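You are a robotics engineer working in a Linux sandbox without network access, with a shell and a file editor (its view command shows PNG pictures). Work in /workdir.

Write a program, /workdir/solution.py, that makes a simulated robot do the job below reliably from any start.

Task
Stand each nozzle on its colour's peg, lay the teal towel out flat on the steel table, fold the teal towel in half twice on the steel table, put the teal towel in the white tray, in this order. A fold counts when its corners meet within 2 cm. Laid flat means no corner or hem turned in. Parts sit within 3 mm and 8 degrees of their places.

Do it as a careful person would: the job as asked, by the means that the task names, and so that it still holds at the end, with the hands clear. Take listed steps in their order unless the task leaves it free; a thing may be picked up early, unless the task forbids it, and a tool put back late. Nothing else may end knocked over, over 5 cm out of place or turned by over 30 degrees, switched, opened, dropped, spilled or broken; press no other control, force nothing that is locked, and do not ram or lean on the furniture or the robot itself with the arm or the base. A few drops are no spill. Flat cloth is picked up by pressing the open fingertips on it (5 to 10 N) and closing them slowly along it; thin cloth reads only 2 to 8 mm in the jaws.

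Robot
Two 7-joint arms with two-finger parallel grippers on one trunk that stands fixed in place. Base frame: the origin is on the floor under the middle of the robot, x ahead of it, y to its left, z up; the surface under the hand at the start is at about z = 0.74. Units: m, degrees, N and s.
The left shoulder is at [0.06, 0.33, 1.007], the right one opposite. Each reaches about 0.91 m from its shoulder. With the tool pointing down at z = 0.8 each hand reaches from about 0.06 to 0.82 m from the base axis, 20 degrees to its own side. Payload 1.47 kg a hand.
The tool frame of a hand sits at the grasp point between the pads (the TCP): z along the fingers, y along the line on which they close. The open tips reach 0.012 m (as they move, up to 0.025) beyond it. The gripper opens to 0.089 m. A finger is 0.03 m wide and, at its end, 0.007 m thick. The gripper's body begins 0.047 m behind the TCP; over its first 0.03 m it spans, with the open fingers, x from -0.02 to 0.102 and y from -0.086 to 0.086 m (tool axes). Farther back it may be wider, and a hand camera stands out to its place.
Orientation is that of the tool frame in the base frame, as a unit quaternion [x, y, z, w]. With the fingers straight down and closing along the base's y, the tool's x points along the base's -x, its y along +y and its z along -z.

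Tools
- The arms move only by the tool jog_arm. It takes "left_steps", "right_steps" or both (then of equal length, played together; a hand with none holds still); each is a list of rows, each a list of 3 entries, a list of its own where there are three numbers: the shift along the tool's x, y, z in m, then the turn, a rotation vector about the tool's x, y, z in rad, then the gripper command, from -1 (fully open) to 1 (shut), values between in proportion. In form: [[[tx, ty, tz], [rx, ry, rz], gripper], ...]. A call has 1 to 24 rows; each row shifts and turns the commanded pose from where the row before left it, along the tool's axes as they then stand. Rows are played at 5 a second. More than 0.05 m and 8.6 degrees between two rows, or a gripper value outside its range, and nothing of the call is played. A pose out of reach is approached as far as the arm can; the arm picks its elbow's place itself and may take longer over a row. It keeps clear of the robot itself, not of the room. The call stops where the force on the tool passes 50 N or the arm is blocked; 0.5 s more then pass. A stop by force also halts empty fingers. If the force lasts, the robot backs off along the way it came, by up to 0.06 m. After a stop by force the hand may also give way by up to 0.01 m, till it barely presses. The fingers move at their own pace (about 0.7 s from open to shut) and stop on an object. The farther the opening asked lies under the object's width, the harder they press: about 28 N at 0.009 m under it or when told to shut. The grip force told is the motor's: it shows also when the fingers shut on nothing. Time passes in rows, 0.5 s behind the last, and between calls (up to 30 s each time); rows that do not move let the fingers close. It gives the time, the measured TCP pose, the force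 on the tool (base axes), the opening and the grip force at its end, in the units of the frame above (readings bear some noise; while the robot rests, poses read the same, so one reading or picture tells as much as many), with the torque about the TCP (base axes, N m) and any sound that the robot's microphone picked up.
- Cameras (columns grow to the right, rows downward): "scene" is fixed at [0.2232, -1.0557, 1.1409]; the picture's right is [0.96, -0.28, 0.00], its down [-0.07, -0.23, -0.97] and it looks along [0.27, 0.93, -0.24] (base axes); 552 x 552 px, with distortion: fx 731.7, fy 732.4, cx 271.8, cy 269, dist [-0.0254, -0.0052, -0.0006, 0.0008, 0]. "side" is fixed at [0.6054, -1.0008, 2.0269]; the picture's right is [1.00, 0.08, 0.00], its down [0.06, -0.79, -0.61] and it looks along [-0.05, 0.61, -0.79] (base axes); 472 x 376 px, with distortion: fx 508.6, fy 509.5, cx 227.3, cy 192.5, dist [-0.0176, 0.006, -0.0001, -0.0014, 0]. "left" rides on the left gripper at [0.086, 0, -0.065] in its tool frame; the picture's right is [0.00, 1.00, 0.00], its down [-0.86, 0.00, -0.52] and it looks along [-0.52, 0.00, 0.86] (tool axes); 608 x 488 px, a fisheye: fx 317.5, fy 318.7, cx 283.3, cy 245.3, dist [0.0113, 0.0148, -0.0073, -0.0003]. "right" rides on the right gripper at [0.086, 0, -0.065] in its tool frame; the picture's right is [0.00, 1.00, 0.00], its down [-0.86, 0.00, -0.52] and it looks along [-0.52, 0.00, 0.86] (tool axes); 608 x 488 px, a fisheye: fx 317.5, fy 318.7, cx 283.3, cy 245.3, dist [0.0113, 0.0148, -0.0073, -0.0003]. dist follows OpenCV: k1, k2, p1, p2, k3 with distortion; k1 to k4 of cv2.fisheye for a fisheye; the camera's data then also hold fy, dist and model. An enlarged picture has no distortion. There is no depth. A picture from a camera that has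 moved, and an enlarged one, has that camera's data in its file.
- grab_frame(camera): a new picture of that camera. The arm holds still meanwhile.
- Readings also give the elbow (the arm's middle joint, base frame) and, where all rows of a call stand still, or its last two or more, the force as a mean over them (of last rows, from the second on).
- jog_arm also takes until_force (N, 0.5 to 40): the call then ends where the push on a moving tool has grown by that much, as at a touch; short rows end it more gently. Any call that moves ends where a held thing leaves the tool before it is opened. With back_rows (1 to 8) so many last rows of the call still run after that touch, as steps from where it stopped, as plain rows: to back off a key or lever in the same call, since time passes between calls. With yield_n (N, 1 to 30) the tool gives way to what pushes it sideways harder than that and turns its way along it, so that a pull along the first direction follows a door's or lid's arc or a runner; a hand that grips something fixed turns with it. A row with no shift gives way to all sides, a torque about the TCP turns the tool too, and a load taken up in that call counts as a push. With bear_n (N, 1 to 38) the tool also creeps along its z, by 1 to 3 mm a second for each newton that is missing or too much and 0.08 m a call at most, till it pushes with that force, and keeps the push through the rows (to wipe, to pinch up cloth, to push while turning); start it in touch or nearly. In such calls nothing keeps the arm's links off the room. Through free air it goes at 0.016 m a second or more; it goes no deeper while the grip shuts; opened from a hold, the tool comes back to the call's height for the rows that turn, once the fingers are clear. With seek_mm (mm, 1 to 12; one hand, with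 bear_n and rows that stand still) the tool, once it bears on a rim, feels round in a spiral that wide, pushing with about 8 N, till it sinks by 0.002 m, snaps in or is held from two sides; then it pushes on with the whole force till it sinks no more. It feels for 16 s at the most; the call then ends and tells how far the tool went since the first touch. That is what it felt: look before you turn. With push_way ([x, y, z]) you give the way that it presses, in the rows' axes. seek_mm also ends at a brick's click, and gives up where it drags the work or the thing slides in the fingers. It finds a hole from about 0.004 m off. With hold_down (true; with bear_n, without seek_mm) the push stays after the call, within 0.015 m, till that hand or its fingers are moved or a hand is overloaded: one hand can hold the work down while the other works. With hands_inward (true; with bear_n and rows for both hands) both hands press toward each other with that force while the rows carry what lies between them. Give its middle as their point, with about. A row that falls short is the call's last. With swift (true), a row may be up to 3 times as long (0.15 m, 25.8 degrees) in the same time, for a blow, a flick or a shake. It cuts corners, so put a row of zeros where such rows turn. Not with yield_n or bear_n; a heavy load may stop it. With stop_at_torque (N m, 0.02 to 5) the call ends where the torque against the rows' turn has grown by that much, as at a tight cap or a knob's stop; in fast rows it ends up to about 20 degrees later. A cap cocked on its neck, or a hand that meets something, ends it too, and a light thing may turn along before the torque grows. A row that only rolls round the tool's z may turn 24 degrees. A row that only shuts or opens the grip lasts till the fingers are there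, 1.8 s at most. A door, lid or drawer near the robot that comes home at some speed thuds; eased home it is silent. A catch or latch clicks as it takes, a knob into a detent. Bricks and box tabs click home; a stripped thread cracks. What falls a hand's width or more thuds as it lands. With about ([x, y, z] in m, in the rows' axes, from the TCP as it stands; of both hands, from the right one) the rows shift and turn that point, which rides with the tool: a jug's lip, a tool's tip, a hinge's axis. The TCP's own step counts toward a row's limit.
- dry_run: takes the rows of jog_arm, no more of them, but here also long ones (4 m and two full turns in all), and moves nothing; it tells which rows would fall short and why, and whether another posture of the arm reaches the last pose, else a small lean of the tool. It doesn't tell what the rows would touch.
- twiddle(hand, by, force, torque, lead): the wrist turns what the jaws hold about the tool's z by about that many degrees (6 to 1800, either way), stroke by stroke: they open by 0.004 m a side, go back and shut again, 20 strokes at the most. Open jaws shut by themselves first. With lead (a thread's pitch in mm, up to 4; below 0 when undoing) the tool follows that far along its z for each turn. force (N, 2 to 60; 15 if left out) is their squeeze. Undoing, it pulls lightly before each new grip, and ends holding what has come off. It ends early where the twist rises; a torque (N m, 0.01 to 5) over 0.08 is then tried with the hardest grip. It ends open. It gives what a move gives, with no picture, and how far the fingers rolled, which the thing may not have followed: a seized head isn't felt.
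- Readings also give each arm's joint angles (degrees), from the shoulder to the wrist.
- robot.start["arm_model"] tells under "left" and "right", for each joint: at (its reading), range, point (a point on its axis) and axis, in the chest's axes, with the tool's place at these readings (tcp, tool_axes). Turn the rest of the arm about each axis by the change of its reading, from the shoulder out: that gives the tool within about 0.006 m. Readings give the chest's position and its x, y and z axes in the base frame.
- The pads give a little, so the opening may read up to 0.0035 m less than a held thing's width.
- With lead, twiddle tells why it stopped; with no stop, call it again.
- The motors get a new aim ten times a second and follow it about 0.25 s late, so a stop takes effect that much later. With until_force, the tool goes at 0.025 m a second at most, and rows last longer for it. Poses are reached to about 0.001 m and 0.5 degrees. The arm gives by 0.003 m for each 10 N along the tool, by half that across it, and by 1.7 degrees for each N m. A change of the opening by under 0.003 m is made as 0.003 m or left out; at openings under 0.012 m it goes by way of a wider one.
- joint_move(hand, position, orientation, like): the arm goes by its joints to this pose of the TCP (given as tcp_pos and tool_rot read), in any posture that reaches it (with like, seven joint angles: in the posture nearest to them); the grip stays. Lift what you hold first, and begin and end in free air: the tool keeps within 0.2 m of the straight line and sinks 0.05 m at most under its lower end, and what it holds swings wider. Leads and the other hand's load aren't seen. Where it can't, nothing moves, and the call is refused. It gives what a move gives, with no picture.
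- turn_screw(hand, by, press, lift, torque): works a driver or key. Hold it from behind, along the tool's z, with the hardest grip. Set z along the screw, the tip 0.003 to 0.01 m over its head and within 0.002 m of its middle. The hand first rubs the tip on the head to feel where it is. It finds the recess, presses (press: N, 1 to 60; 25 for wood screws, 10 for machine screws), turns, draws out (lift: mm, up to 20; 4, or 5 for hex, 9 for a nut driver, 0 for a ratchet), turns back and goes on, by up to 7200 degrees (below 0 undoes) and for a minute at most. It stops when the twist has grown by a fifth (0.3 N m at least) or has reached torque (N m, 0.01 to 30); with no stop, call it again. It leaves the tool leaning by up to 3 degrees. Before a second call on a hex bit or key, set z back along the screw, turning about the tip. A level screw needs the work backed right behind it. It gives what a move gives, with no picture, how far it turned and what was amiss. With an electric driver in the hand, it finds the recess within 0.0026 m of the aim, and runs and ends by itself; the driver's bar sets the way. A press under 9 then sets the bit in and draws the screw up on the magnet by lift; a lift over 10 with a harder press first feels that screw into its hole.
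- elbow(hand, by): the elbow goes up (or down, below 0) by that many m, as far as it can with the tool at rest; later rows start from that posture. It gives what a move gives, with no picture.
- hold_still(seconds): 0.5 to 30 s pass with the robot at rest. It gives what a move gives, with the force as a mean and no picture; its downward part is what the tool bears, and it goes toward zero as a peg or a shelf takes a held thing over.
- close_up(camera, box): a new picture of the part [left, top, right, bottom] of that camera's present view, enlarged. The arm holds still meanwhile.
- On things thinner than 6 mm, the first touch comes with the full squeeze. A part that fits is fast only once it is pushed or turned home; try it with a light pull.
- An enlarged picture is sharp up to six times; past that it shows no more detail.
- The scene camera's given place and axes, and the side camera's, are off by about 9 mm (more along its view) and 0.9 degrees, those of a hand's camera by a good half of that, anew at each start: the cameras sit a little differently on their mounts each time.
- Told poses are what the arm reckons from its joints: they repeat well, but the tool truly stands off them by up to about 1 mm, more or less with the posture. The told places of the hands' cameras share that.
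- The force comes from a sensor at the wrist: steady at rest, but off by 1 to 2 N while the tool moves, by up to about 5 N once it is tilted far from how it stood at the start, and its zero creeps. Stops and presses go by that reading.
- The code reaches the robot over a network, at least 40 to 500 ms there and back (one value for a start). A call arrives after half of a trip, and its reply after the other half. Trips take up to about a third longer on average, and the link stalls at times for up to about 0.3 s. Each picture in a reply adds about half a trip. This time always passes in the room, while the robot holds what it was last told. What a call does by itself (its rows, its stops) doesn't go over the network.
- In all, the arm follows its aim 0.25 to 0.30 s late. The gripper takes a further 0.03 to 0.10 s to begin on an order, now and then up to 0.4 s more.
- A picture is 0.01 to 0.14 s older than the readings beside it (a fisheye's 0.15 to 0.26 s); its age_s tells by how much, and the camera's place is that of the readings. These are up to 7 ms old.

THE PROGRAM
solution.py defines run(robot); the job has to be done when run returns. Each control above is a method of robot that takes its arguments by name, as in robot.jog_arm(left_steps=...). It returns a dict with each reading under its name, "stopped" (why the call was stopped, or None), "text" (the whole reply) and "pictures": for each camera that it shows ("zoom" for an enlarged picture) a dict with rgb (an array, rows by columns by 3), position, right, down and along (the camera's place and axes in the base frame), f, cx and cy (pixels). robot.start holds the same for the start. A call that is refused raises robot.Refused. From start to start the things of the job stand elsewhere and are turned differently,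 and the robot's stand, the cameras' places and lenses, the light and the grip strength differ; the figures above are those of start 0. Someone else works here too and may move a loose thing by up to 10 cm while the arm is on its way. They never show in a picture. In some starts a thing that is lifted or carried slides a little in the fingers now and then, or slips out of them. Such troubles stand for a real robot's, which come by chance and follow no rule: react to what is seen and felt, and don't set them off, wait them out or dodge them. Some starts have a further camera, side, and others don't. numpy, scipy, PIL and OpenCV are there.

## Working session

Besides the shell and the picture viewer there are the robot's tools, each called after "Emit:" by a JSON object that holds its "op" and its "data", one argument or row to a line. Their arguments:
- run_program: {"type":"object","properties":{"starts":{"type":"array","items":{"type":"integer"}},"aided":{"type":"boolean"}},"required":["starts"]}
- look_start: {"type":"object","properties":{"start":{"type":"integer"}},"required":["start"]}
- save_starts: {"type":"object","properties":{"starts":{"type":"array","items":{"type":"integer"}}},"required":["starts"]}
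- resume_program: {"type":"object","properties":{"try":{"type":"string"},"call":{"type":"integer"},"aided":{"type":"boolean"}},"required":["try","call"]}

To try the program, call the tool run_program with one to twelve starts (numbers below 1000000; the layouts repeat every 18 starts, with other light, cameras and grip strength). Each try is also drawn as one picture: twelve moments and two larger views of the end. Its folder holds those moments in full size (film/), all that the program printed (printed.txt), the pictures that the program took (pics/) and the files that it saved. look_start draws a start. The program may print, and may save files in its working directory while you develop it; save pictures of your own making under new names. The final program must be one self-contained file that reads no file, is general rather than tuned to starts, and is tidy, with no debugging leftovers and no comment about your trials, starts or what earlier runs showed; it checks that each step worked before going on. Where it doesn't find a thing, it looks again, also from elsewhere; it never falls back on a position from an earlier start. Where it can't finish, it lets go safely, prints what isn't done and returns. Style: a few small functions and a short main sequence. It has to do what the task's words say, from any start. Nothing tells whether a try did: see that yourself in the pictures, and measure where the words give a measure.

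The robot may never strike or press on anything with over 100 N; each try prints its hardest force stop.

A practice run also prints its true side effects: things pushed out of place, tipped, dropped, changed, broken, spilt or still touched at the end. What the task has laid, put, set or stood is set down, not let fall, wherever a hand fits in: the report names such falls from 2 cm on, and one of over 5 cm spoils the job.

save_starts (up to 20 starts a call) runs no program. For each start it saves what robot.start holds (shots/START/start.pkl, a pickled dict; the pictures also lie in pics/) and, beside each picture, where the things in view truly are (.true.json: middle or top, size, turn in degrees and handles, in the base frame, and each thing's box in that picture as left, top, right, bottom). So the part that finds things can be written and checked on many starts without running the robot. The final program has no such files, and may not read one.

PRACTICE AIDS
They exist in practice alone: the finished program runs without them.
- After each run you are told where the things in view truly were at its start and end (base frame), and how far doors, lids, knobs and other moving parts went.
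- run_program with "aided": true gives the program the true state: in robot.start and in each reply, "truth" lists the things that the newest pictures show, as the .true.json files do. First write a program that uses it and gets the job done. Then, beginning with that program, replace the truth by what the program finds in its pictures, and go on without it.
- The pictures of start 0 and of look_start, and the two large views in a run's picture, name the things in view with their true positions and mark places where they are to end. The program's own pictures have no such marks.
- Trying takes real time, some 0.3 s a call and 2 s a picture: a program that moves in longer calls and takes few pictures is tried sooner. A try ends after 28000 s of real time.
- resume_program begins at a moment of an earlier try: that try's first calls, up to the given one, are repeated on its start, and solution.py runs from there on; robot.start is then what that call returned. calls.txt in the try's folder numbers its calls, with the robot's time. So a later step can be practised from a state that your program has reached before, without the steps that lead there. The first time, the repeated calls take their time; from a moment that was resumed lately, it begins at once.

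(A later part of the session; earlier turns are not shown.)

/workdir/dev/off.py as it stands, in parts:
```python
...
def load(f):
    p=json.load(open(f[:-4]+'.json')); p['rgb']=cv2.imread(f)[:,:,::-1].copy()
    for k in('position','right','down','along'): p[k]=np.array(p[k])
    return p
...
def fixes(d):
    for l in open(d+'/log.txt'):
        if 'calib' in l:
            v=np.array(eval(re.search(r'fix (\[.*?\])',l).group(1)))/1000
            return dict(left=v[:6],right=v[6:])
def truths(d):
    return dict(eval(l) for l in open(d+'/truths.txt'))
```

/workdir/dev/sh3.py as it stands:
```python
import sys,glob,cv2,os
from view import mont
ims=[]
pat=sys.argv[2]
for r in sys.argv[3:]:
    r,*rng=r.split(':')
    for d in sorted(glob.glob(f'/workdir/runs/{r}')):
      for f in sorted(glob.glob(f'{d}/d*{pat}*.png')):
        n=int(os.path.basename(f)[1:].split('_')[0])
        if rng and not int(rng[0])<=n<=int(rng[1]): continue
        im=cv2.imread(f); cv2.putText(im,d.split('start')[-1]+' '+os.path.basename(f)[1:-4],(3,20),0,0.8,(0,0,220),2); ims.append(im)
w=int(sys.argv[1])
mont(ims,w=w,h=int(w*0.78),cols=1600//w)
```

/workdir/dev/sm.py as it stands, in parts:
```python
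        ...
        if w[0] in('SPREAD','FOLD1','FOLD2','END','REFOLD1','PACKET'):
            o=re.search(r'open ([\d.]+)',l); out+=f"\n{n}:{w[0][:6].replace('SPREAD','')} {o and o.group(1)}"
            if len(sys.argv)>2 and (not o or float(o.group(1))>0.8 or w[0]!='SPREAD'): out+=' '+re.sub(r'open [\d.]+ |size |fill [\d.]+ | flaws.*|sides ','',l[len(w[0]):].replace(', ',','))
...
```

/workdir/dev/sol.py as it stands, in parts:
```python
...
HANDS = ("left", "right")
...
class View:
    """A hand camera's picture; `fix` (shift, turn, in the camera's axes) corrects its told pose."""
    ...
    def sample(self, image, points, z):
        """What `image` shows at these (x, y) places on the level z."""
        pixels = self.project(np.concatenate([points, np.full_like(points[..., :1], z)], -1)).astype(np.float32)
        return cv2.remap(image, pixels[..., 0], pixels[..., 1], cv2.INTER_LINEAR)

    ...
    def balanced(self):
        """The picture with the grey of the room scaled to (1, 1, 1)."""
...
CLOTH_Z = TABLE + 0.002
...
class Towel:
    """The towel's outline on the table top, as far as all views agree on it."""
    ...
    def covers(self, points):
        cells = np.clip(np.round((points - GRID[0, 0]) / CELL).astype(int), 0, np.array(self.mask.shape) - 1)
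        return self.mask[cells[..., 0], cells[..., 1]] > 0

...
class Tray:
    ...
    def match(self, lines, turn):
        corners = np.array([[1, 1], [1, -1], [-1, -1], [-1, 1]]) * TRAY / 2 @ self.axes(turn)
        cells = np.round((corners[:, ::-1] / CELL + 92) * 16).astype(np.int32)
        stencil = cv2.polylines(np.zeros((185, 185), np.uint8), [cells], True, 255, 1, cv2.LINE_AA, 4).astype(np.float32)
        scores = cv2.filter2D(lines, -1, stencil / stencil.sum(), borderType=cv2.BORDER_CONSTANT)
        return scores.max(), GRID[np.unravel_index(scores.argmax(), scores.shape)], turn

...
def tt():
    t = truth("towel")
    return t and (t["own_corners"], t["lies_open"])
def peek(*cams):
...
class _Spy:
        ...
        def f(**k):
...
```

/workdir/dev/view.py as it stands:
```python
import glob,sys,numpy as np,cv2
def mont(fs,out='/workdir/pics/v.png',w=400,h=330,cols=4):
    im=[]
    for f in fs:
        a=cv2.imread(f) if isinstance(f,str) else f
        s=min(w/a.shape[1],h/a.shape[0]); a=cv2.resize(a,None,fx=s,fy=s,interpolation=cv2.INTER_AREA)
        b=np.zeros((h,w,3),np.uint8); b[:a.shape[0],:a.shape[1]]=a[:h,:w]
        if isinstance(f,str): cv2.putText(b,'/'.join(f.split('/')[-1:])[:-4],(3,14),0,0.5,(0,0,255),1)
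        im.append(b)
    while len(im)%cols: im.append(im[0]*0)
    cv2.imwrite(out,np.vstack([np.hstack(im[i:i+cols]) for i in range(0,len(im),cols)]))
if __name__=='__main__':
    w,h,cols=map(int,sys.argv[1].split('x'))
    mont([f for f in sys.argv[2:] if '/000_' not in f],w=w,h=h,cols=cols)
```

Emit:
{"op": "run_program", "data": {
  "starts": [54,62,57,58,60,61,63,64,65,66,67,71],
  "aided": true
}}

```text
start 54: the program ran to its end; ended at 454 s after 233 calls; force stops 0; side effects: none; picture: runs/026_start54/film.png
truly, at the start (base frame, m): red flow nozzle middle [0.508, 0.223, 0.762], turned -17.0 degrees; yellow flow nozzle middle [0.687, 0.114, 0.762], turned -131.0 degrees; green flow nozzle middle [0.502, 0.321, 0.762], turned 97.0 degrees; blue flow nozzle middle [0.498, 0.133, 0.762], turned 19.0 degrees; teal towel middle [0.648, -0.072, 0.758], its own corners [[0.592, -0.059, 0.741], [0.521, -0.165, 0.741], [0.639, -0.17, 0.764], [0.765, 0.013, 0.741]], 34% lying open; steel table top [0.735, -0.05, 0.74], turned -90.0 degrees; white tray top [0.615, -0.365, 0.744], turned -90.0 degrees
truly, at the end (base frame, m): red flow nozzle middle [0.591, 0.335, 0.772], turned -17.0 degrees; yellow flow nozzle middle [0.59, 0.282, 0.772], turned -132.0 degrees; green flow nozzle middle [0.591, 0.228, 0.772], turned 97.0 degrees; blue flow nozzle middle [0.591, 0.174, 0.772], turned 18.0 degrees; teal towel middle [0.612, -0.363, 0.749], its own corners [[0.684, -0.271, 0.745], [0.667, -0.264, 0.747], [0.663, -0.262, 0.748], [0.666, -0.264, 0.75]], 27% lying open; steel table top [0.735, -0.05, 0.74], turned -90.0 degrees; white tray top [0.615, -0.363, 0.744], turned -90.0 degrees; white tray middle [0.615, -0.363, 0.752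], turned -90.0 degrees; bench multimeter range knob middle [0.629, -0.638, 0.949], turned to 0.0 degrees (shut 0.0, open 180.0); cordless soldering iron middle [0.402, -0.68, 0.909], turned -6.0 degrees
truly, parts that move: bench multimeter range knob turns from 0 (shut) to 180 (open) degrees: 0 at the start, 0 to 0 on the way, 0 at the end
Done.

start 62: the program ran to its end; ended at 577 s after 367 calls; force stops 0; side effects: dr tray was pushed out of place; picture: runs/026_start62/film.png
truly, at the start (base frame, m): red flow nozzle middle [0.389, 0.36, 0.762], turned -161.0 degrees; yellow flow nozzle middle [0.467, 0.163, 0.762], turned 143.0 degrees; green flow nozzle middle [0.467, 0.485, 0.762], turned -126.0 degrees; blue flow nozzle middle [0.417, 0.454, 0.762], turned 87.0 degrees; teal towel middle [0.587, 0.005, 0.761], its own corners [[0.543, -0.003, 0.741], [0.545, -0.133, 0.741], [0.636, -0.086, 0.742], [0.531, 0.056, 0.752]], 26% lying open; steel table top [0.635, 0.0, 0.74], turned -90.0 degrees; white tray top [0.515, -0.315, 0.744], turned -90.0 degrees; white tray middle [0.515, -0.315, 0.752], turned -90.0 degrees
truly, at the end (base frame, m): red flow nozzle middle [0.49, 0.387, 0.772], turned -161.0 degrees; yellow flow nozzle middle [0.489, 0.332, 0.772], turned 163.0 degrees; green flow nozzle middle [0.489, 0.278, 0.772], turned -74.0 degrees; blue flow nozzle middle [0.49, 0.225, 0.772], turned 88.0 degrees; teal towel middle [0.53, -0.013, 0.744], its own corners [[0.589, -0.241, 0.751], [0.376, -0.157, 0.741], [0.499, 0.214, 0.762], [0.48, 0.128, 0.743]], 64% lying open; steel table top [0.635, 0.0, 0.74], turned -90.0 degrees; white tray top [0.515, -0.38, 0.744], turned -90.0 degrees; white tray middle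 [0.515, -0.38, 0.752], turned -90.0 degrees; bench multimeter range knob middle [0.529, -0.588, 0.949], turned to 0.0 degrees (shut 0.0, open 180.0); cordless soldering iron middle [0.302, -0.63, 0.909], turned -6.0 degrees
truly, parts that move: bench multimeter range knob turns from 0 (shut) to 180 (open) degrees: 0 at the start, 0 to 0 on the way, 0 at the end
Stopped, as time. Not done: towel laid flat and folded twice; towel in the tray.

start 57: the program ran to its end; ended at 677 s after 403 calls; force stops 0; side effects: dr tray was pushed out of place; picture: runs/026_start57/film.png
truly, at the start (base frame, m): red flow nozzle middle [0.454, 0.302, 0.762], turned -29.0 degrees; yellow flow nozzle middle [0.479, 0.218, 0.762], turned -18.0 degrees; green flow nozzle middle [0.478, 0.17, 0.762], turned 177.0 degrees; blue flow nozzle middle [0.471, 0.113, 0.762], turned 170.0 degrees; teal towel middle [0.635, -0.034, 0.759], its own corners [[0.594, -0.055, 0.741], [0.586, -0.169, 0.741], [0.659, -0.111, 0.769], [0.711, 0.063, 0.741]], 29% lying open; steel table top [0.685, -0.05, 0.74], turned -90.0 degrees; white tray top [0.565, -0.365, 0.744], turned -90.0 degrees; white tray middle [0.565, -0.365, 0.752], turned -90.0 degrees
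truly, at the end (base frame, m): red flow nozzle middle [0.541, 0.336, 0.772], turned -29.0 degrees; yellow flow nozzle middle [0.54, 0.282, 0.772], turned -17.0 degrees; green flow nozzle middle [0.54, 0.228, 0.772], turned 178.0 degrees; blue flow nozzle middle [0.539, 0.174, 0.772], turned 169.0 degrees; teal towel middle [0.558, -0.068, 0.753], its own corners [[0.639, -0.001, 0.741], [0.565, -0.028, 0.741], [0.601, 0.014, 0.741], [0.632, 0.009, 0.741]], 30% lying open; steel table top [0.685, -0.05, 0.74], turned -90.0 degrees; white tray top [0.563, -0.438, 0.744], turned -91.0 degrees; white tray middle [0.563, -0.438, 0.752], turned -91.0 degrees; bench multimeter range knob middle [0.579, -0.638, 0.949], turned to 0.0 degrees (shut 0.0, open 180.0)
truly, parts that move: bench multimeter range knob turns from 0 (shut) to 180 (open) degrees: 0 at the start, 0 to 0 on the way, 0 at the end
Stopped, as time. Not done: towel laid flat and folded twice; towel in the tray.

start 58: the program ran to its end; ended at 578 s after 302 calls; force stops 0; side effects: dr tray was pushed out of place; picture: runs/026_start58/film.png
truly, at the start (base frame, m): red flow nozzle middle [0.451, 0.119, 0.762], turned -81.0 degrees; yellow flow nozzle middle [0.449, 0.305, 0.762], turned 35.0 degrees; green flow nozzle middle [0.572, 0.403, 0.762], turned -21.0 degrees; blue flow nozzle middle [0.44, 0.241, 0.762], turned 55.0 degrees; teal towel middle [0.641, -0.079, 0.757], its own corners [[0.59, -0.061, 0.741], [0.557, -0.184, 0.741], [0.627, -0.207, 0.741], [0.743, -0.018, 0.741]], 35% lying open; steel table top [0.685, -0.05, 0.74], turned -90.0 degrees; white tray top [0.565, -0.365, 0.744], turned -90.0 degrees; white tray middle [0.565, -0.365, 0.752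], turned -90.0 degrees
truly, at the end (base frame, m): red flow nozzle middle [0.541, 0.337, 0.772], turned -78.0 degrees; yellow flow nozzle middle [0.539, 0.282, 0.772], turned 36.0 degrees; green flow nozzle middle [0.541, 0.229, 0.772], turned -22.0 degrees; blue flow nozzle middle [0.541, 0.174, 0.772], turned 55.0 degrees; teal towel middle [0.607, -0.08, 0.745], its own corners [[0.654, -0.299, 0.741], [0.453, -0.178, 0.741], [0.647, 0.095, 0.749], [0.508, -0.016, 0.741]], 52% lying open; steel table top [0.685, -0.05, 0.74], turned -90.0 degrees; white tray top [0.564, -0.429, 0.744], turned -90.0 degrees; white tray middle [0.564, -0.429, 0.752], turned -90.0 degrees; bench multimeter range knob middle [0.579, -0.638, 0.949], turned to 0.0 degrees (shut 0.0, open 180.0)
truly, parts that move: bench multimeter range knob turns from 0 (shut) to 180 (open) degrees: 0 at the start, 0 to 0 on the way, 0 at the end
Stopped, as time. Not done: towel laid flat and folded twice; towel in the tray.

start 60: the program ran to its end; ended at 577 s after 311 calls; force stops 0; side effects: dr tray was pushed out of place; picture: runs/026_start60/film.png
truly, at the start (base frame, m): red flow nozzle middle [0.412, 0.389, 0.762], turned -8.0 degrees; yellow flow nozzle middle [0.49, 0.384, 0.762], turned 162.0 degrees; green flow nozzle middle [0.477, 0.226, 0.762], turned -67.0 degrees; blue flow nozzle middle [0.454, 0.284, 0.762], turned -94.0 degrees; teal towel middle [0.636, -0.061, 0.762], its own corners [[0.584, -0.056, 0.741], [0.565, -0.156, 0.741], [0.653, -0.118, 0.742], [0.747, 0.047, 0.741]], 31% lying open; steel table top [0.685, -0.05, 0.74], turned -90.0 degrees; white tray top [0.565, -0.365, 0.744], turned -90.0 degrees; white tray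 middle [0.565, -0.365, 0.752], turned -90.0 degrees
truly, at the end (base frame, m): red flow nozzle middle [0.541, 0.336, 0.772], turned -8.0 degrees; yellow flow nozzle middle [0.541, 0.281, 0.772], turned 163.0 degrees; green flow nozzle middle [0.541, 0.228, 0.772], turned -67.0 degrees; blue flow nozzle middle [0.54, 0.173, 0.772], turned -94.0 degrees; teal towel middle [0.584, -0.032, 0.748], its own corners [[0.561, -0.153, 0.741], [0.586, -0.232, 0.741], [0.439, 0.071, 0.741], [0.597, 0.157, 0.741]], 48% lying open; steel table top [0.685, -0.05, 0.74], turned -90.0 degrees; white tray top [0.56, -0.461, 0.744], turned -93.0 degrees; white tray middle [0.56, -0.461, 0.752], turned -93.0 degrees; bench multimeter range knob middle [0.579, -0.638, 0.949], turned to 0.0 degrees (shut 0.0, open 180.0)
truly, parts that move: bench multimeter range knob turns from 0 (shut) to 180 (open) degrees: 0 at the start, 0 to 0 on the way, 0 at the end
Stopped, as time. Not done: towel laid flat and folded twice; towel in the tray.

start 61: the program ran to its end; ended at 588 s after 296 calls; force stops 0; side effects: dr tray was pushed out of place; picture: runs/026_start61/film.png
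truly, at the start (base frame, m): red flow nozzle middle [0.419, 0.269, 0.762], turned 77.0 degrees; yellow flow nozzle middle [0.561, 0.27, 0.762], turned -36.0 degrees; green flow nozzle middle [0.422, 0.199, 0.762], turned -99.0 degrees; blue flow nozzle middle [0.373, 0.344, 0.762], turned 17.0 degrees; teal towel middle [0.534, 0.033, 0.759], its own corners [[0.476, 0.027, 0.741], [0.473, -0.086, 0.741], [0.542, -0.054, 0.762], [0.631, 0.151, 0.741]], 31% lying open; steel table top [0.635, 0.0, 0.74], turned -90.0 degrees; white tray top [0.515, -0.315, 0.744], turned -90.0 degrees; white tray middle [0.515, -0.315, 0.752], turned -90.0 degrees
truly, at the end (base frame, m): red flow nozzle middle [0.489, 0.386, 0.772], turned 76.0 degrees; yellow flow nozzle middle [0.489, 0.332, 0.772], turned -36.0 degrees; green flow nozzle middle [0.49, 0.278, 0.772], turned -99.0 degrees; blue flow nozzle middle [0.491, 0.224, 0.772], turned 16.0 degrees; teal towel middle [0.502, -0.034, 0.743], its own corners [[0.556, -0.217, 0.742], [0.389, -0.23, 0.741], [0.379, 0.164, 0.741], [0.547, 0.151, 0.744]], 75% lying open; steel table top [0.635, 0.0, 0.74], turned -90.0 degrees; white tray top [0.514, -0.381, 0.744], turned -90.0 degrees; white tray middle [0.514, -0.381, 0.752], turned -90.0 degrees; bench multimeter range knob middle [0.529, -0.588, 0.949], turned to 0.0 degrees (shut 0.0, open 180.0); cordless soldering iron middle [0.302, -0.63, 0.909], turned -6.0 degrees
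truly, parts that move: bench multimeter range knob turns from 0 (shut) to 180 (open) degrees: 0 at the start, 0 to 0 on the way, 0 at the end
Stopped, as time. Not done: towel laid flat and folded twice; towel in the tray.

start 63: the program ran to its end; ended at 390 s after 241 calls; force stops 0; side effects: none; picture: runs/026_start63/film.png
truly, at the start (base frame, m): red flow nozzle middle [0.368, 0.346, 0.762], turned 87.0 degrees; yellow flow nozzle middle [0.353, 0.177, 0.762], turned 102.0 degrees; green flow nozzle middle [0.327, 0.288, 0.762], turned -72.0 degrees; blue flow nozzle middle [0.525, 0.152, 0.762], turned 106.0 degrees; teal towel middle [0.513, -0.079, 0.759], its own corners [[0.466, -0.067, 0.741], [0.412, -0.176, 0.741], [0.498, -0.184, 0.741], [0.535, -0.035, 0.81]], 28% lying open; steel table top [0.585, -0.05, 0.74], turned -90.0 degrees; white tray top [0.465, -0.365, 0.744], turned -90.0 degrees; white tray middle [0.465, -0.365, 0.752], turned -90.0 degrees
truly, at the end (base frame, m): red flow nozzle middle [0.441, 0.336, 0.772], turned 87.0 degrees; yellow flow nozzle middle [0.44, 0.282, 0.772], turned 102.0 degrees; green flow nozzle middle [0.441, 0.227, 0.772], turned -74.0 degrees; blue flow nozzle middle [0.44, 0.174, 0.772], turned 105.0 degrees; teal towel middle [0.465, -0.358, 0.748], its own corners [[0.532, -0.263, 0.745], [0.526, -0.258, 0.746], [0.519, -0.255, 0.747], [0.529, -0.274, 0.751]], 26% lying open; steel table top [0.585, -0.05, 0.74], turned -90.0 degrees; white tray top [0.464, -0.369, 0.744], turned -91.0 degrees; white tray middle [0.464, -0.369, 0.752], turned -91.0 degrees; bench multimeter range knob middle [0.479, -0.638, 0.949], turned to 0.0 degrees (shut 0.0, open 180.0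)
truly, parts that move: bench multimeter range knob turns from 0 (shut) to 180 (open) degrees: 0 at the start, 0 to 0 on the way, 0 at the end
Done.

start 64: the program ran to its end; ended at 570 s after 340 calls; force stops 0; side effects: none; picture: runs/026_start64/film.png
truly, at the start (base frame, m): red flow nozzle middle [0.516, 0.21, 0.762], turned 70.0 degrees; yellow flow nozzle middle [0.346, 0.194, 0.762], turned -46.0 degrees; green flow nozzle middle [0.359, 0.3, 0.762], turned -140.0 degrees; blue flow nozzle middle [0.344, 0.112, 0.762], turned 57.0 degrees; teal towel middle [0.532, 0.004, 0.759], its own corners [[0.476, 0.003, 0.741], [0.438, -0.102, 0.741], [0.54, -0.09, 0.741], [0.562, 0.047, 0.776]], 32% lying open; steel table top [0.585, -0.05, 0.74], turned -90.0 degrees; white tray top [0.465, -0.365, 0.744], turned -90.0 degrees; white tray middle [0.465, -0.365, 0.752], turned -90.0 degrees
truly, at the end (base frame, m): red flow nozzle middle [0.44, 0.335, 0.772], turned 70.0 degrees; yellow flow nozzle middle [0.44, 0.282, 0.772], turned -45.0 degrees; green flow nozzle middle [0.441, 0.228, 0.772], turned -139.0 degrees; blue flow nozzle middle [0.441, 0.173, 0.772], turned 57.0 degrees; teal towel middle [0.475, -0.383, 0.749], its own corners [[0.549, -0.301, 0.746], [0.532, -0.297, 0.747], [0.56, -0.293, 0.747], [0.552, -0.297, 0.751]], 27% lying open; steel table top [0.585, -0.05, 0.74], turned -90.0 degrees; white tray top [0.466, -0.373, 0.744], turned -92.0 degrees; white tray middle [0.466, -0.373, 0.752], turned -92.0 degrees; bench multimeter range knob middle [0.479, -0.638, 0.949], turned to 0.0 degrees (shut 0.0, open 180.0)
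truly, parts that move: bench multimeter range knob turns from 0 (shut) to 180 (open) degrees: 0 at the start, 0 to 0 on the way, 0 at the end
Done.

start 65: the program ran to its end; ended at 638 s after 388 calls; force stops 0; side effects: none; picture: runs/026_start65/film.png
truly, at the start (base frame, m): red flow nozzle middle [0.509, 0.322, 0.762], turned 158.0 degrees; yellow flow nozzle middle [0.477, 0.247, 0.762], turned 104.0 degrees; green flow nozzle middle [0.477, 0.17, 0.762], turned 45.0 degrees; blue flow nozzle middle [0.482, 0.382, 0.762], turned -98.0 degrees; teal towel middle [0.635, -0.014, 0.755], its own corners [[0.581, -0.004, 0.741], [0.536, -0.121, 0.741], [0.635, -0.141, 0.741], [0.797, 0.061, 0.741]], 40% lying open; steel table top [0.735, 0.0, 0.74], turned -90.0 degrees; white tray top [0.615, -0.315, 0.744], turned -90.0 degrees
truly, at the end (base frame, m): red flow nozzle middle [0.59, 0.385, 0.772], turned 157.0 degrees; yellow flow nozzle middle [0.59, 0.332, 0.772], turned 105.0 degrees; green flow nozzle middle [0.59, 0.277, 0.772], turned 45.0 degrees; blue flow nozzle middle [0.591, 0.223, 0.772], turned -15.0 degrees; teal towel middle [0.616, -0.324, 0.749], its own corners [[0.681, -0.231, 0.747], [0.668, -0.224, 0.746], [0.674, -0.223, 0.75], [0.672, -0.239, 0.764]], 26% lying open; steel table top [0.735, 0.0, 0.74], turned -90.0 degrees; white tray top [0.615, -0.322, 0.744], turned -90.0 degrees; white tray middle [0.615, -0.322, 0.752], turned -90.0 degrees; bench multimeter range knob middle [0.629, -0.588, 0.949], turned to 0.0 degrees (shut 0.0, open 180.0); cordless soldering iron middle [0.402, -0.63, 0.909], turned -6.0 degrees
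truly, parts that move: bench multimeter range knob turns from 0 (shut) to 180 (open) degrees: 0 at the start, 0 to 0 on the way, 0 at the end
Done.

start 66: the program ran to its end; ended at 575 s after 343 calls; force stops 0; side effects: dr tray was pushed out of place; picture: runs/026_start66/film.png
truly, at the start (base frame, m): red flow nozzle middle [0.455, 0.234, 0.762], turned 134.0 degrees; yellow flow nozzle middle [0.642, 0.106, 0.762], turned -38.0 degrees; green flow nozzle middle [0.424, 0.175, 0.762], turned 94.0 degrees; blue flow nozzle middle [0.455, 0.443, 0.762], turned 1.0 degrees; teal towel middle [0.579, -0.08, 0.759], its own corners [[0.523, -0.075, 0.741], [0.494, -0.21, 0.741], [0.586, -0.177, 0.758], [0.718, 0.019, 0.741]], 37% lying open; steel table top [0.685, -0.05, 0.74], turned -90.0 degrees; white tray top [0.565, -0.365, 0.744], turned -90.0 degrees
truly, at the end (base frame, m): red flow nozzle middle [0.541, 0.335, 0.772], turned 135.0 degrees; yellow flow nozzle middle [0.539, 0.282, 0.772], turned -41.0 degrees; green flow nozzle middle [0.541, 0.228, 0.772], turned 94.0 degrees; blue flow nozzle middle [0.54, 0.175, 0.772], turned 1.0 degrees; teal towel middle [0.558, -0.066, 0.743], its own corners [[0.695, -0.256, 0.748], [0.424, -0.252, 0.741], [0.453, 0.137, 0.741], [0.6, 0.101, 0.742]], 82% lying open; steel table top [0.685, -0.05, 0.74], turned -90.0 degrees; white tray top [0.565, -0.428, 0.744], turned -90.0 degrees; white tray middle [0.565, -0.428, 0.752], turned -90.0 degrees; bench multimeter range knob middle [0.579, -0.638, 0.949], turned to 0.0 degrees (shut 0.0, open 180.0)
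truly, parts that move: bench multimeter range knob turns from 0 (shut) to 180 (open) degrees: 0 at the start, 0 to 0 on the way, 0 at the end
Stopped, as time. Not done: towel laid flat and folded twice; towel in the tray.

start 67: the program ran to its end; ended at 388 s after 232 calls; force stops 0; side effects: none; picture: runs/026_start67/film.png
truly, at the start (base frame, m): red flow nozzle middle [0.532, 0.192, 0.762], turned -171.0 degrees; yellow flow nozzle middle [0.476, 0.205, 0.762], turned 87.0 degrees; green flow nozzle middle [0.484, 0.387, 0.762], turned -80.0 degrees; blue flow nozzle middle [0.5, 0.474, 0.762], turned 64.0 degrees; teal towel middle [0.642, -0.033, 0.762], its own corners [[0.594, -0.039, 0.741], [0.567, -0.155, 0.741], [0.648, -0.129, 0.75], [0.756, 0.084, 0.741]], 32% lying open; steel table top [0.735, 0.0, 0.74], turned -90.0 degrees; white tray top [0.615, -0.315, 0.744], turned -90.0 degrees
truly, at the end (base frame, m): red flow nozzle middle [0.59, 0.385, 0.772], turned -170.0 degrees; yellow flow nozzle middle [0.589, 0.332, 0.772], turned 81.0 degrees; green flow nozzle middle [0.591, 0.278, 0.772], turned -79.0 degrees; blue flow nozzle middle [0.591, 0.224, 0.772], turned 64.0 degrees; teal towel middle [0.614, -0.322, 0.749], its own corners [[0.695, -0.234, 0.746], [0.674, -0.225, 0.745], [0.675, -0.225, 0.747], [0.672, -0.24, 0.75]], 27% lying open; steel table top [0.735, 0.0, 0.74], turned -90.0 degrees; white tray top [0.615, -0.319, 0.744], turned -90.0 degrees; white tray middle [0.615, -0.319, 0.752], turned -90.0 degrees; bench multimeter range knob middle [0.629, -0.588, 0.949], turned to 0.0 degrees (shut 0.0, open 180.0); cordless soldering iron middle [0.402, -0.63, 0.909], turned -6.0 degrees
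truly, parts that move: bench multimeter range knob turns from 0 (shut) to 180 (open) degrees: 0 at the start, 0 to 0 on the way, 0 at the end
Done.

start 71: the program ran to its end; ended at 589 s after 314 calls; force stops 0; side effects: dr tray was pushed out of place; picture: runs/026_start71/film.png
truly, at the start (base frame, m): red flow nozzle middle [0.52, 0.351, 0.762], turned -55.0 degrees; yellow flow nozzle middle [0.639, 0.2, 0.762], turned -155.0 degrees; green flow nozzle middle [0.575, 0.491, 0.762], turned -147.0 degrees; blue flow nozzle middle [0.572, 0.416, 0.762], turned -21.0 degrees; teal towel middle [0.66, 0.074, 0.761], its own corners [[0.609, 0.054, 0.741], [0.595, -0.032, 0.773], [0.693, -0.007, 0.76], [0.674, 0.102, 0.798]], 25% lying open; steel table top [0.785, 0.05, 0.74], turned -90.0 degrees; white tray top [0.665, -0.265, 0.744], turned -90.0 degrees; white tray middle [0.665, -0.265, 0.752], turned -90.0 degrees
truly, at the end (base frame, m): red flow nozzle middle [0.641, 0.435, 0.772], turned -55.0 degrees; yellow flow nozzle middle [0.639, 0.383, 0.772], turned -155.0 degrees; green flow nozzle middle [0.64, 0.328, 0.772], turned -147.0 degrees; blue flow nozzle middle [0.64, 0.274, 0.772], turned -33.0 degrees; teal towel middle [0.65, 0.019, 0.742], its own corners [[0.518, 0.156, 0.741], [0.768, 0.189, 0.741], [0.791, -0.169, 0.745], [0.52, -0.169, 0.751]], 92% lying open; steel table top [0.785, 0.05, 0.74], turned -90.0 degrees; white tray top [0.664, -0.33, 0.744], turned -90.0 degrees; cordless soldering iron middle [0.452, -0.58, 0.909], turned -6.0 degrees; white tray middle [0.664, -0.33, 0.752], turned -90.0 degrees; bench multimeter range knob middle [0.679, -0.538, 0.949], turned to 0.0 degrees (shut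 0.0, open 180.0); reel of solder middle [0.46, -0.65, 0.911], turned -90.0 degrees
truly, parts that move: bench multimeter range knob turns from 0 (shut) to 180 (open) degrees: 0 at the start, 0 to 0 on the way, 0 at the end
Stopped, as time. Not done: towel laid flat and folded twice; towel in the tray.
```

```bash
cd /workdir/dev && python sm.py '026*' | tr '\n' '~' | sed 's/~\([0-9]\)/ |\1/g' | tr '~' '\n' | sed 's/\[\[[0-9],\.[0-9]*\],\[[0-9],\.[0-9]*\]\]//g; s/slack:0.03 //; s/limit:560 //' | cut -c1-1500
```

```text
== 026_start54 {offset:0.015 tilt:1.5 seed:8} |82: 0.34 firstR[1,0.005] w2.4 h.446 s.452 >L[3,.005] w3.2 T0.409 |115: 0.6 FLIP  w2.7/2.4 T0.301 |134: 0.79 PL1LR |142: 0.97 PL1R |150: 0.97 SMOOTH  w2.4/2.4 T0.300 |169: 0.98 w2.4/2.4 |183:FOLD1 0.5 w6.5 |198:FOLD2 0.28 w5.1 |230:END 0.27
== 026_start57 {offset:0.015 tilt:3.5 seed:6} |84: 0.29 firstR[1,0.005] w3.2 h.445 s.451 >L[3,.006] w2.3 T0.410 |117: 0.6 FLIP  w2.3/2.9 T0.282 |136: 0.43 FLIP  w2.0/2.0 T0.364 |155: 0.33 firstL[3,0.004] w2.3 h.441 s.439 >R[1,.006] w2.3 T0.416 |190: 0.56 FLIP  w6.5/2.3 T0.287 |210: 0.77 PL1LR |218: 0.84 PL1LR |226: 0.86 PL1L |234: 0.86 FLIP  w2.3/2.3 T0.268 |254: 0.79 PL1LR |262: 0.93 PL1R |270: 0.94 PL1R |278: 0.95 FLIP  w2.3/2.3 T0.303 |297: 0.79 PL1LR |305: 0.96 PL1R |313: 0.97 SMOOTH  w2.9/3.6 T0.303 |333: 0.99 w2.3/2.3 |347:FOLD1 0.51 THIN[0.0023] |359:FOLD2 0.5 THIN[0.002] |371:FOLD2 0.49 THIN[0.0023] |383:FOLD2 0.51 w2.0 |397:FOLD2 0.3 |400: 0.3
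== 026_start58 {offset:0.028 tilt:3.5 seed:3} |84: 0.35 firstR[1,0.005] w2.4 h.44 s.447 >L[3,.07] w2.0 T0.397 |117: 0.3 FLIP  w4.1/2.8 T0.349 |136: 0.32 FLIP  w2.0/6.4 T0.225 |155: 0.53 FLIP  w3.2/2.4 T0.237 |174: 0.61 firstR[0,0.013] w2.4 h.377 s.422 >L[2,.003] w2.4 T0.403 |207: 0.58 FLIP  w2.4/4.1 T0.253 |226: 0.55 FLIP  w6.9/2.0 T0.304 |245: 0.58 FLIP  w2.4/2.4 T0.266 |264: 0.62 firstL[2,0.026] w5.2 h.382 s.415 >R[0,.014] w6.4 T0.380 |299: 0.52
== 026_start60 {offset:0.015 tilt:3.5 seed:10} |83: 0.31 firstR[1,0.005] w2.4 h.451 s.454 >L[3,.003] chg0.26 >L[3,.004] w2.7 T0.405 |120: 0.57 FLIP  w4.0/2.4 T0.253 |139: 0.58 firstR[0,0.004] w2.7 h.438 s.45 >L[2,.004] w2.4 T0.424 |172: 0.59 FLIP  THIN[0.,0.0024] |184: 0.6 FLIP  w2.4/2.4 T0.276 |203: 0.75 PL1LR |211: 0.93 PL1L |219: 0.93 PL1L |227: 0.93 FLIP  w2.4/2.0 T0.302 |246: 0.59 firstR[0,0.048] w2.7 h.359 s.399 >L[2,.076] THIN[0.] >L[2,.077] w7.6 T0.377 |289: 0.5 FLIP  w2.4/2.0 T0.415 |308: 0.48
== 026_start61 {offset:0.028 tilt:1.5 seed:1} wall0 wall0 |82: 0.31 firstL[3,0.006] w2.5 h.436 s.438 >R[1,.006] w2.5 T0.414 |116: 0.34 firstR[0,0.004] w2.5 h.446 s.446 >L[2,.006] w2.5 T0.432 |150: 0.53 FLIP  w2.5/2.5 T0.305 |169: 0.41 firstR[1,0.042] w4.3 h.428 s.423 >L[3,.005] w2.5 T0.371 |202: 0.55 FLIP  w2.5/3.2 T0.288 |221: 0.39 FLIP  w6.1/2.5 T0.350 |240: 0.31 firstR[0,0.004] w2.5 h.437 s.434 >L[2,.005] w2.5 T0.423 |274: 0.58 FLIP  w2.5/11.2 T0.268 |293: 0.75
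== 026_start62 {offset:0.028 tilt:3.5 seed:11} stand68 bring68 stand87 stand126 |176: 0.26 firstR[1,0.004] w2.5 h.449 s.446 >L[3,.01] w10.9 T0.407 |209: 0.59 FLIP  w3.9/2.5 T0.285 |228: 0.68 FLIP  w2.5/2.5 T0.317 |247: 0.64 firstR[0,0.006] w2.5 h.41 s.431 >L[2,.049] w2.8 T0.379 |280: 0.53 FLIP  w2.0/2.5 T0.307 |299: 0.41 FLIP  w0.0/2.5 |312: 0.41 FLIP  w2.0/2.5 T0.306 |331: 0.3 firstR[0,0.006] w2.5 h.435 s.436 >L[2,.082] w2.0 T0.381 |364: 0.64
== 026_start63 {offset:0.028 tilt:1.5 seed:9} |82: 0.28 firstR[1,0.004] w2.8 h.434 s.436 >L[3,.004] w2.8 T0.415 |115: 0.61 FLIP  w2.3/2.3 T0.302 |134: 0.76 PL1LR |142: 0.86 PL1LR |150: 0.98 SMOOTH  w2.3/2.3 T0.303 |169: 0.98 w2.3/2.3 |183:FOLD1 0.53 w7.6 |197:FOLD2 0.27 w9.9 |238:END 0.26
== 026_start64 {offset:0.015 tilt:1.5 seed:0} |85: 0.32 firstR[1,0.005] w2.4 h.445 s.447 >L[3,.006] w3.2 T0.418 |118: 0.62 FLIP  w2.4/2.4 T0.302 |137: 0.71 PL1LR |145: 0.82 FLIP  w2.4/4.0 T0.237 |164: 0.52 firstL[3,0.005] w2.4 h.419 s.445 >R[1,.004] w2.4 T0.433 |198: 0.6 FLIP  w2.4/2.4 T0.302 |217: 0.71 PL1LR |225: 0.79 PL1LR |233: 0.95 SMOOTH  w2.4/2.4 T0.299 |255: 0.87 |258: 0.87 SMOOTH  w2.4/2.4 T0.302 |277: 0.99 w2.4/2.4 |291:FOLD1 0.53 w2.4 |305:FOLD2 0.26 w3.2 |337:END 0.27
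== 026_start65 {offset:0.028 tilt:1.5 seed:5} stand57 stand70 |133: 0.4 firstR[1,0.006] w2.3 h.442 s.452 >L[3,.007] w2.3 T0.434 |166: 0.61 FLIP  w2.3/2.3 T0.303 |185: 0.79 PL1LR |193: 0.97 SMOOTH  w11.2/2.3 T0.280 |212: 0.98 PL1L |220: 0.97 PL1L |228: 0.97 FLIP  w2.3/2.3 T0.303 |247: 0.75 PL1LR |255: 0.86 PL1R |263: 0.85 PL1R |271: 0.86 FLIP  w2.3/2.3 T0.302 |290: 0.76 PL1LR |298: 0.96 PL1L |306: 0.96 SMOOTH  w2.3/2.3 T0.296 |325: 1.0 w2.3/2.9 |339:FOLD1 0.51 w4.4 |353:FOLD2 0.26 w3.6 |385:END 0.26
== 026_start66 {offset:0.015 tilt:3.5 seed:2} |82: 0.37 firstR[1,0.005] w2.4 h.44 s.449 >L[3,.004] w2.4 T0.415 |115: 0.63 FLIP  w2.4/2.4 T0.303 |134: 0.76 PL1LR |142: 0.87 PL1L |150: 0.87 PL1L |158: 0.87 FLIP  w2.4/2.4 T0.286 |177: 0.8 PL1LR |185: 0.88 PL1R |193: 0.88 PL1R |201: 0.88 FLIP  w2.4/2.4 T0.269 |220: 0.67 firstR[1,0.006] w2.4 h.433 s.436 >L[3,.004] w2.4 T0.412 |253: 0.59 FLIP  w2.4/2.4 T0.268 |272: 0.65 firstR[1,0.044] w2.9 h.436 s.429 >L[3,.012] w2.4 T0.390 |305: 0.53 FLIP  w2.4/2.4 T0.302 |324: 0.77 PL1LR |332: 0.81 PL1LR |340: 0.82
== 026_start67 {offset:0.015 tilt:1.5 seed:4} |82: 0.32 firstR[1,0.005] w2.4 h.443 s.448 >L[3,.004] w3.6 T0.414 |115: 0.6 FLIP  w2.7/2.4 T0.304 |134: 0.74 PL1LR |142: 0.85 PL1L |150: 0.98 SMOOTH  w3.3/2.7 T0.303 |169: 0.99 w2.4/2.4 |183:FOLD1 0.51 w4.5 |197:FOLD2 0.28 w3.9 |229:END 0.27
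== 026_start71 {offset:0.028 tilt:3.5 seed:7} |116: 0.25 firstR[1,0.01] w2.3 h.432 s.438 >LNone |140: 0.26 firstR[2,0.043] THIN[0.] |152: 0.25 firstR[3,0.044] w3.0 h.382 s.392 >L[1,.038] w2.3 T0.355 |186: 0.55 FLIP  w2.3/6.8 T0.254 |205: 0.59 FLIP  w2.3/2.7 T0.314 |224: 0.65 firstL[1,0.049] w2.3 h.431 s.432 >R[2,.005] w1.9 T0.304 |257: 0.79 PL1LR |265: 0.95 SMOOTH  w2.3/2.3 T0.303 |284: 0.93 PL1L |292: 0.94 SMOOTH  w2.3/1.9 T0.306 |311: 0.92
```

```bash
cd /workdir/dev && python sh3.py 200 spread '026_start57:100:320' '026_start58:100:300' '026_start60:100:300' '026_start61:100:300' '026_start62:200:370'
```

```text
(no output)
```

View /workdir/pics/v.png

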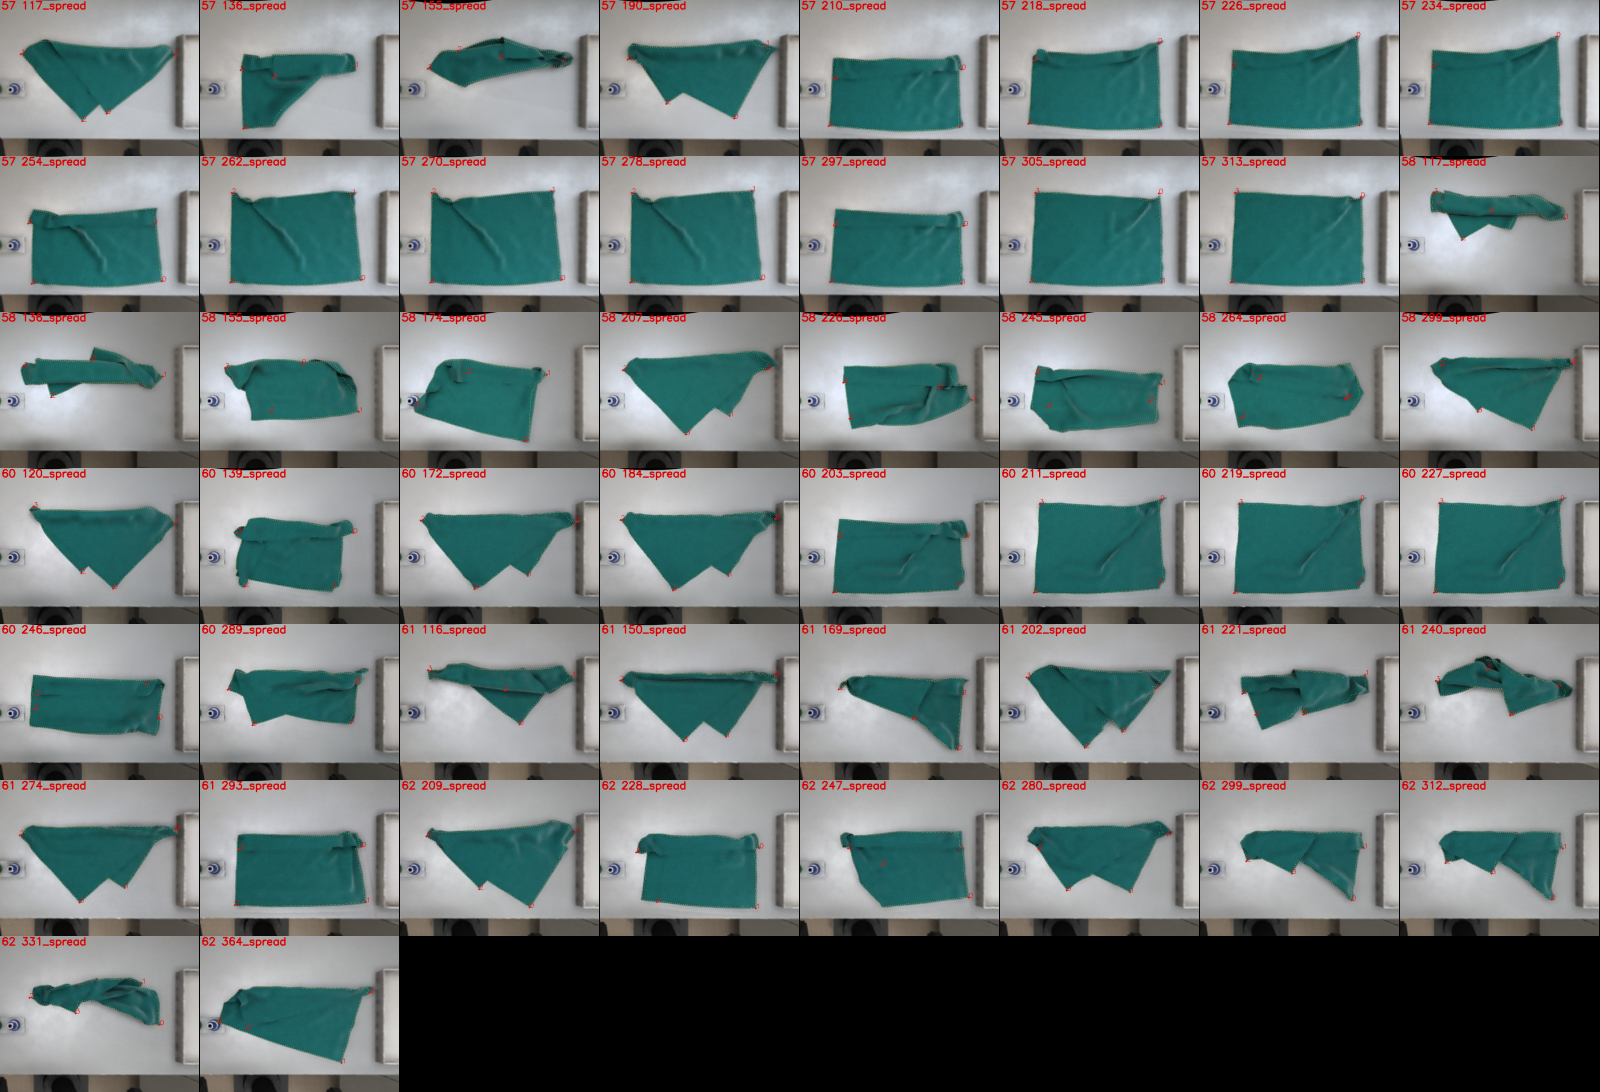

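```bash
cd /workdir/dev && ls ../runs/026_start57/pics | sed -n '20,34p' | tr '\n' ' '; cat view.py | head -30; cat show.py | head -30; cat off.py | head -30
```

```text
016_right.png 020_left.json 020_left.png 023_left.json 023_left.png 036_left.json 036_left.png 038_left.json 038_left.png 052_left.json 052_left.png 054_left.json 054_left.png 068_left.json 068_left.png import glob,sys,numpy as np,cv2
def mont(fs,out='/workdir/pics/v.png',w=400,h=330,cols=4):
    im=[]
    for f in fs:
        a=cv2.imread(f) if isinstance(f,str) else f
        s=min(w/a.shape[1],h/a.shape[0]); a=cv2.resize(a,None,fx=s,fy=s,interpolation=cv2.INTER_AREA)
        b=np.zeros((h,w,3),np.uint8); b[:a.shape[0],:a.shape[1]]=a[:h,:w]
        if isinstance(f,str): cv2.putText(b,'/'.join(f.split('/')[-1:])[:-4],(3,14),0,0.5,(0,0,255),1)
        im.append(b)
    while len(im)%cols: im.append(im[0]*0)
    cv2.imwrite(out,np.vstack([np.hstack(im[i:i+cols]) for i in range(0,len(im),cols)]))
if __name__=='__main__':
    w,h,cols=map(int,sys.argv[1].split('x'))
    mont([f for f in sys.argv[2:] if '/000_' not in f],w=w,h=h,cols=cols)
import sys,glob,cv2,os
from view import mont
d=sorted(glob.glob('/workdir/runs/*'))[-1] if len(sys.argv)<2 or sys.argv[1]=='-' else '/workdir/runs/'+sys.argv[1]
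os.system(f"grep -v -e changed -e SPREAD -e press {d}/log.txt | cut -c1-170")
ims=[cv2.imread(f) for f in sorted(glob.glob(d+'/d*.png'))[1:]]+[cv2.imread(f)[130:470,100:500] for f in sorted(glob.glob(d+'/pics/*scene.png')) if '/000' not in f]+[cv2.imread(f) for f in sorted(glob.glob(d+'/pics/*zoom.png'))]
w=int(sys.argv[2]) if len(sys.argv)>2 else 300
mont(ims,w=w,h=int(w*0.85),cols=1600//w)
import json,glob,numpy as np,cv2,re
def load(f):
    p=json.load(open(f[:-4]+'.json')); p['rgb']=cv2.imread(f)[:,:,::-1].copy()
    for k in('position','right','down','along'): p[k]=np.array(p[k])
    return p
def pics(d,pat='*'):
    return sorted(f for f in glob.glob(f'{d}/pics/{pat}.png'))
class R: pass
def fixes(d):
    for l in open(d+'/log.txt'):
        if 'calib' in l:
            v=np.array(eval(re.search(r'fix (\[.*?\])',l).group(1)))/1000
            return dict(left=v[:6],right=v[6:])
def truths(d):
    return dict(eval(l) for l in open(d+'/truths.txt'))
```

```bash
cd /workdir/dev && cat > t21.py <<'EOF'
from sol import *
import off,re,glob,sys
from view import mont
def diag_states(pat):
    for d in sorted(glob.glob('/workdir/runs/'+pat)):
        L=open(d+'/log.txt').read().splitlines(); last=None
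        fx=off.fixes(d); tr=off.truths(d)
        for i,l in enumerate(L):
            if ' first ' in l: last='d'; 
            if ' hem ' in l: last='h'
            if 'LOST' in l or ('next' in l and 'None' in l): last=None
            if 'SPREAD' in l and last=='d':
                n=int(re.match(r'\[(\d+)',l).group(1)); last=None
                fs=[glob.glob(f'{d}/pics/{m:03d}_{h}.png') for m,h in((n-1,'left'),(n,'right'))]
                if not all(fs): continue
                nxt=[x for x in L[i+1:] if 'SPREAD' in x][:1]
                o=nxt and re.search(r'open ([\d.]+)',nxt[0]).group(1)
                yield d,n,[View(off.load(f[0]),fx[h]) for f,h in zip(fs,HANDS)],[t for t in tr[n] if 'towel' in t['name']][0],o
if __name__=='__main__':
    ims=[]
    for d,n,views,t,o in diag_states(sys.argv[1]):
        tw=Towel(views); c=tw.centre
        g=np.stack(np.meshgrid(c[0]+np.arange(0.13,-0.15,-0.001),c[1]+np.arange(0.2,-0.2,-0.001),indexing='ij'),-1)
        im=np.mean([np.log(v.sample(v.balanced[...,1],g,CLOTH_Z)+0.01) for v in views],0)
        m=tw.covers(g); med=np.median(im[m])
        im=np.clip((im-med)*400+128,0,255).astype(np.uint8); im=cv2.cvtColor(im,cv2.COLOR_GRAY2BGR)
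        for i,k in enumerate(t['own_corners']):
            cv2.putText(im,str(i),(int((c[1]+0.2-k[1])*1000),int((c[0]+0.13-k[0])*1000)),0,0.5,(0,0,255),1)
        cv2.putText(im,f"{d[-2:]} {n} ->{o}",(3,270),0,0.7,(255,0,0),2); ims.append(im)
    mont(ims[int(sys.argv[2]):int(sys.argv[3])],w=400,h=280,cols=4); print(len(ims))
EOF
python t21.py '026*' 0 16
```

```text
Traceback (most recent call last):
  File "/workdir/dev/t21.py", line 30, in <module>
    mont(ims[int(sys.argv[2]):int(sys.argv[3])],w=400,h=280,cols=4); print(len(ims))
    ~~~~^^^^^^^^^^^^^^^^^^^^^^^^^^^^^^^^^^^^^^^^^^^^^^^^^^^^^^^^^^^
  File "/workdir/dev/view.py", line 11, in mont
    cv2.imwrite(out,np.vstack([np.hstack(im[i:i+cols]) for i in range(0,len(im),cols)]))
                    ~~~~~~~~~^^^^^^^^^^^^^^^^^^^^^^^^^^^^^^^^^^^^^^^^^^^^^^^^^^^^^^^^^^
ValueError: need at least one array to concatenate
```

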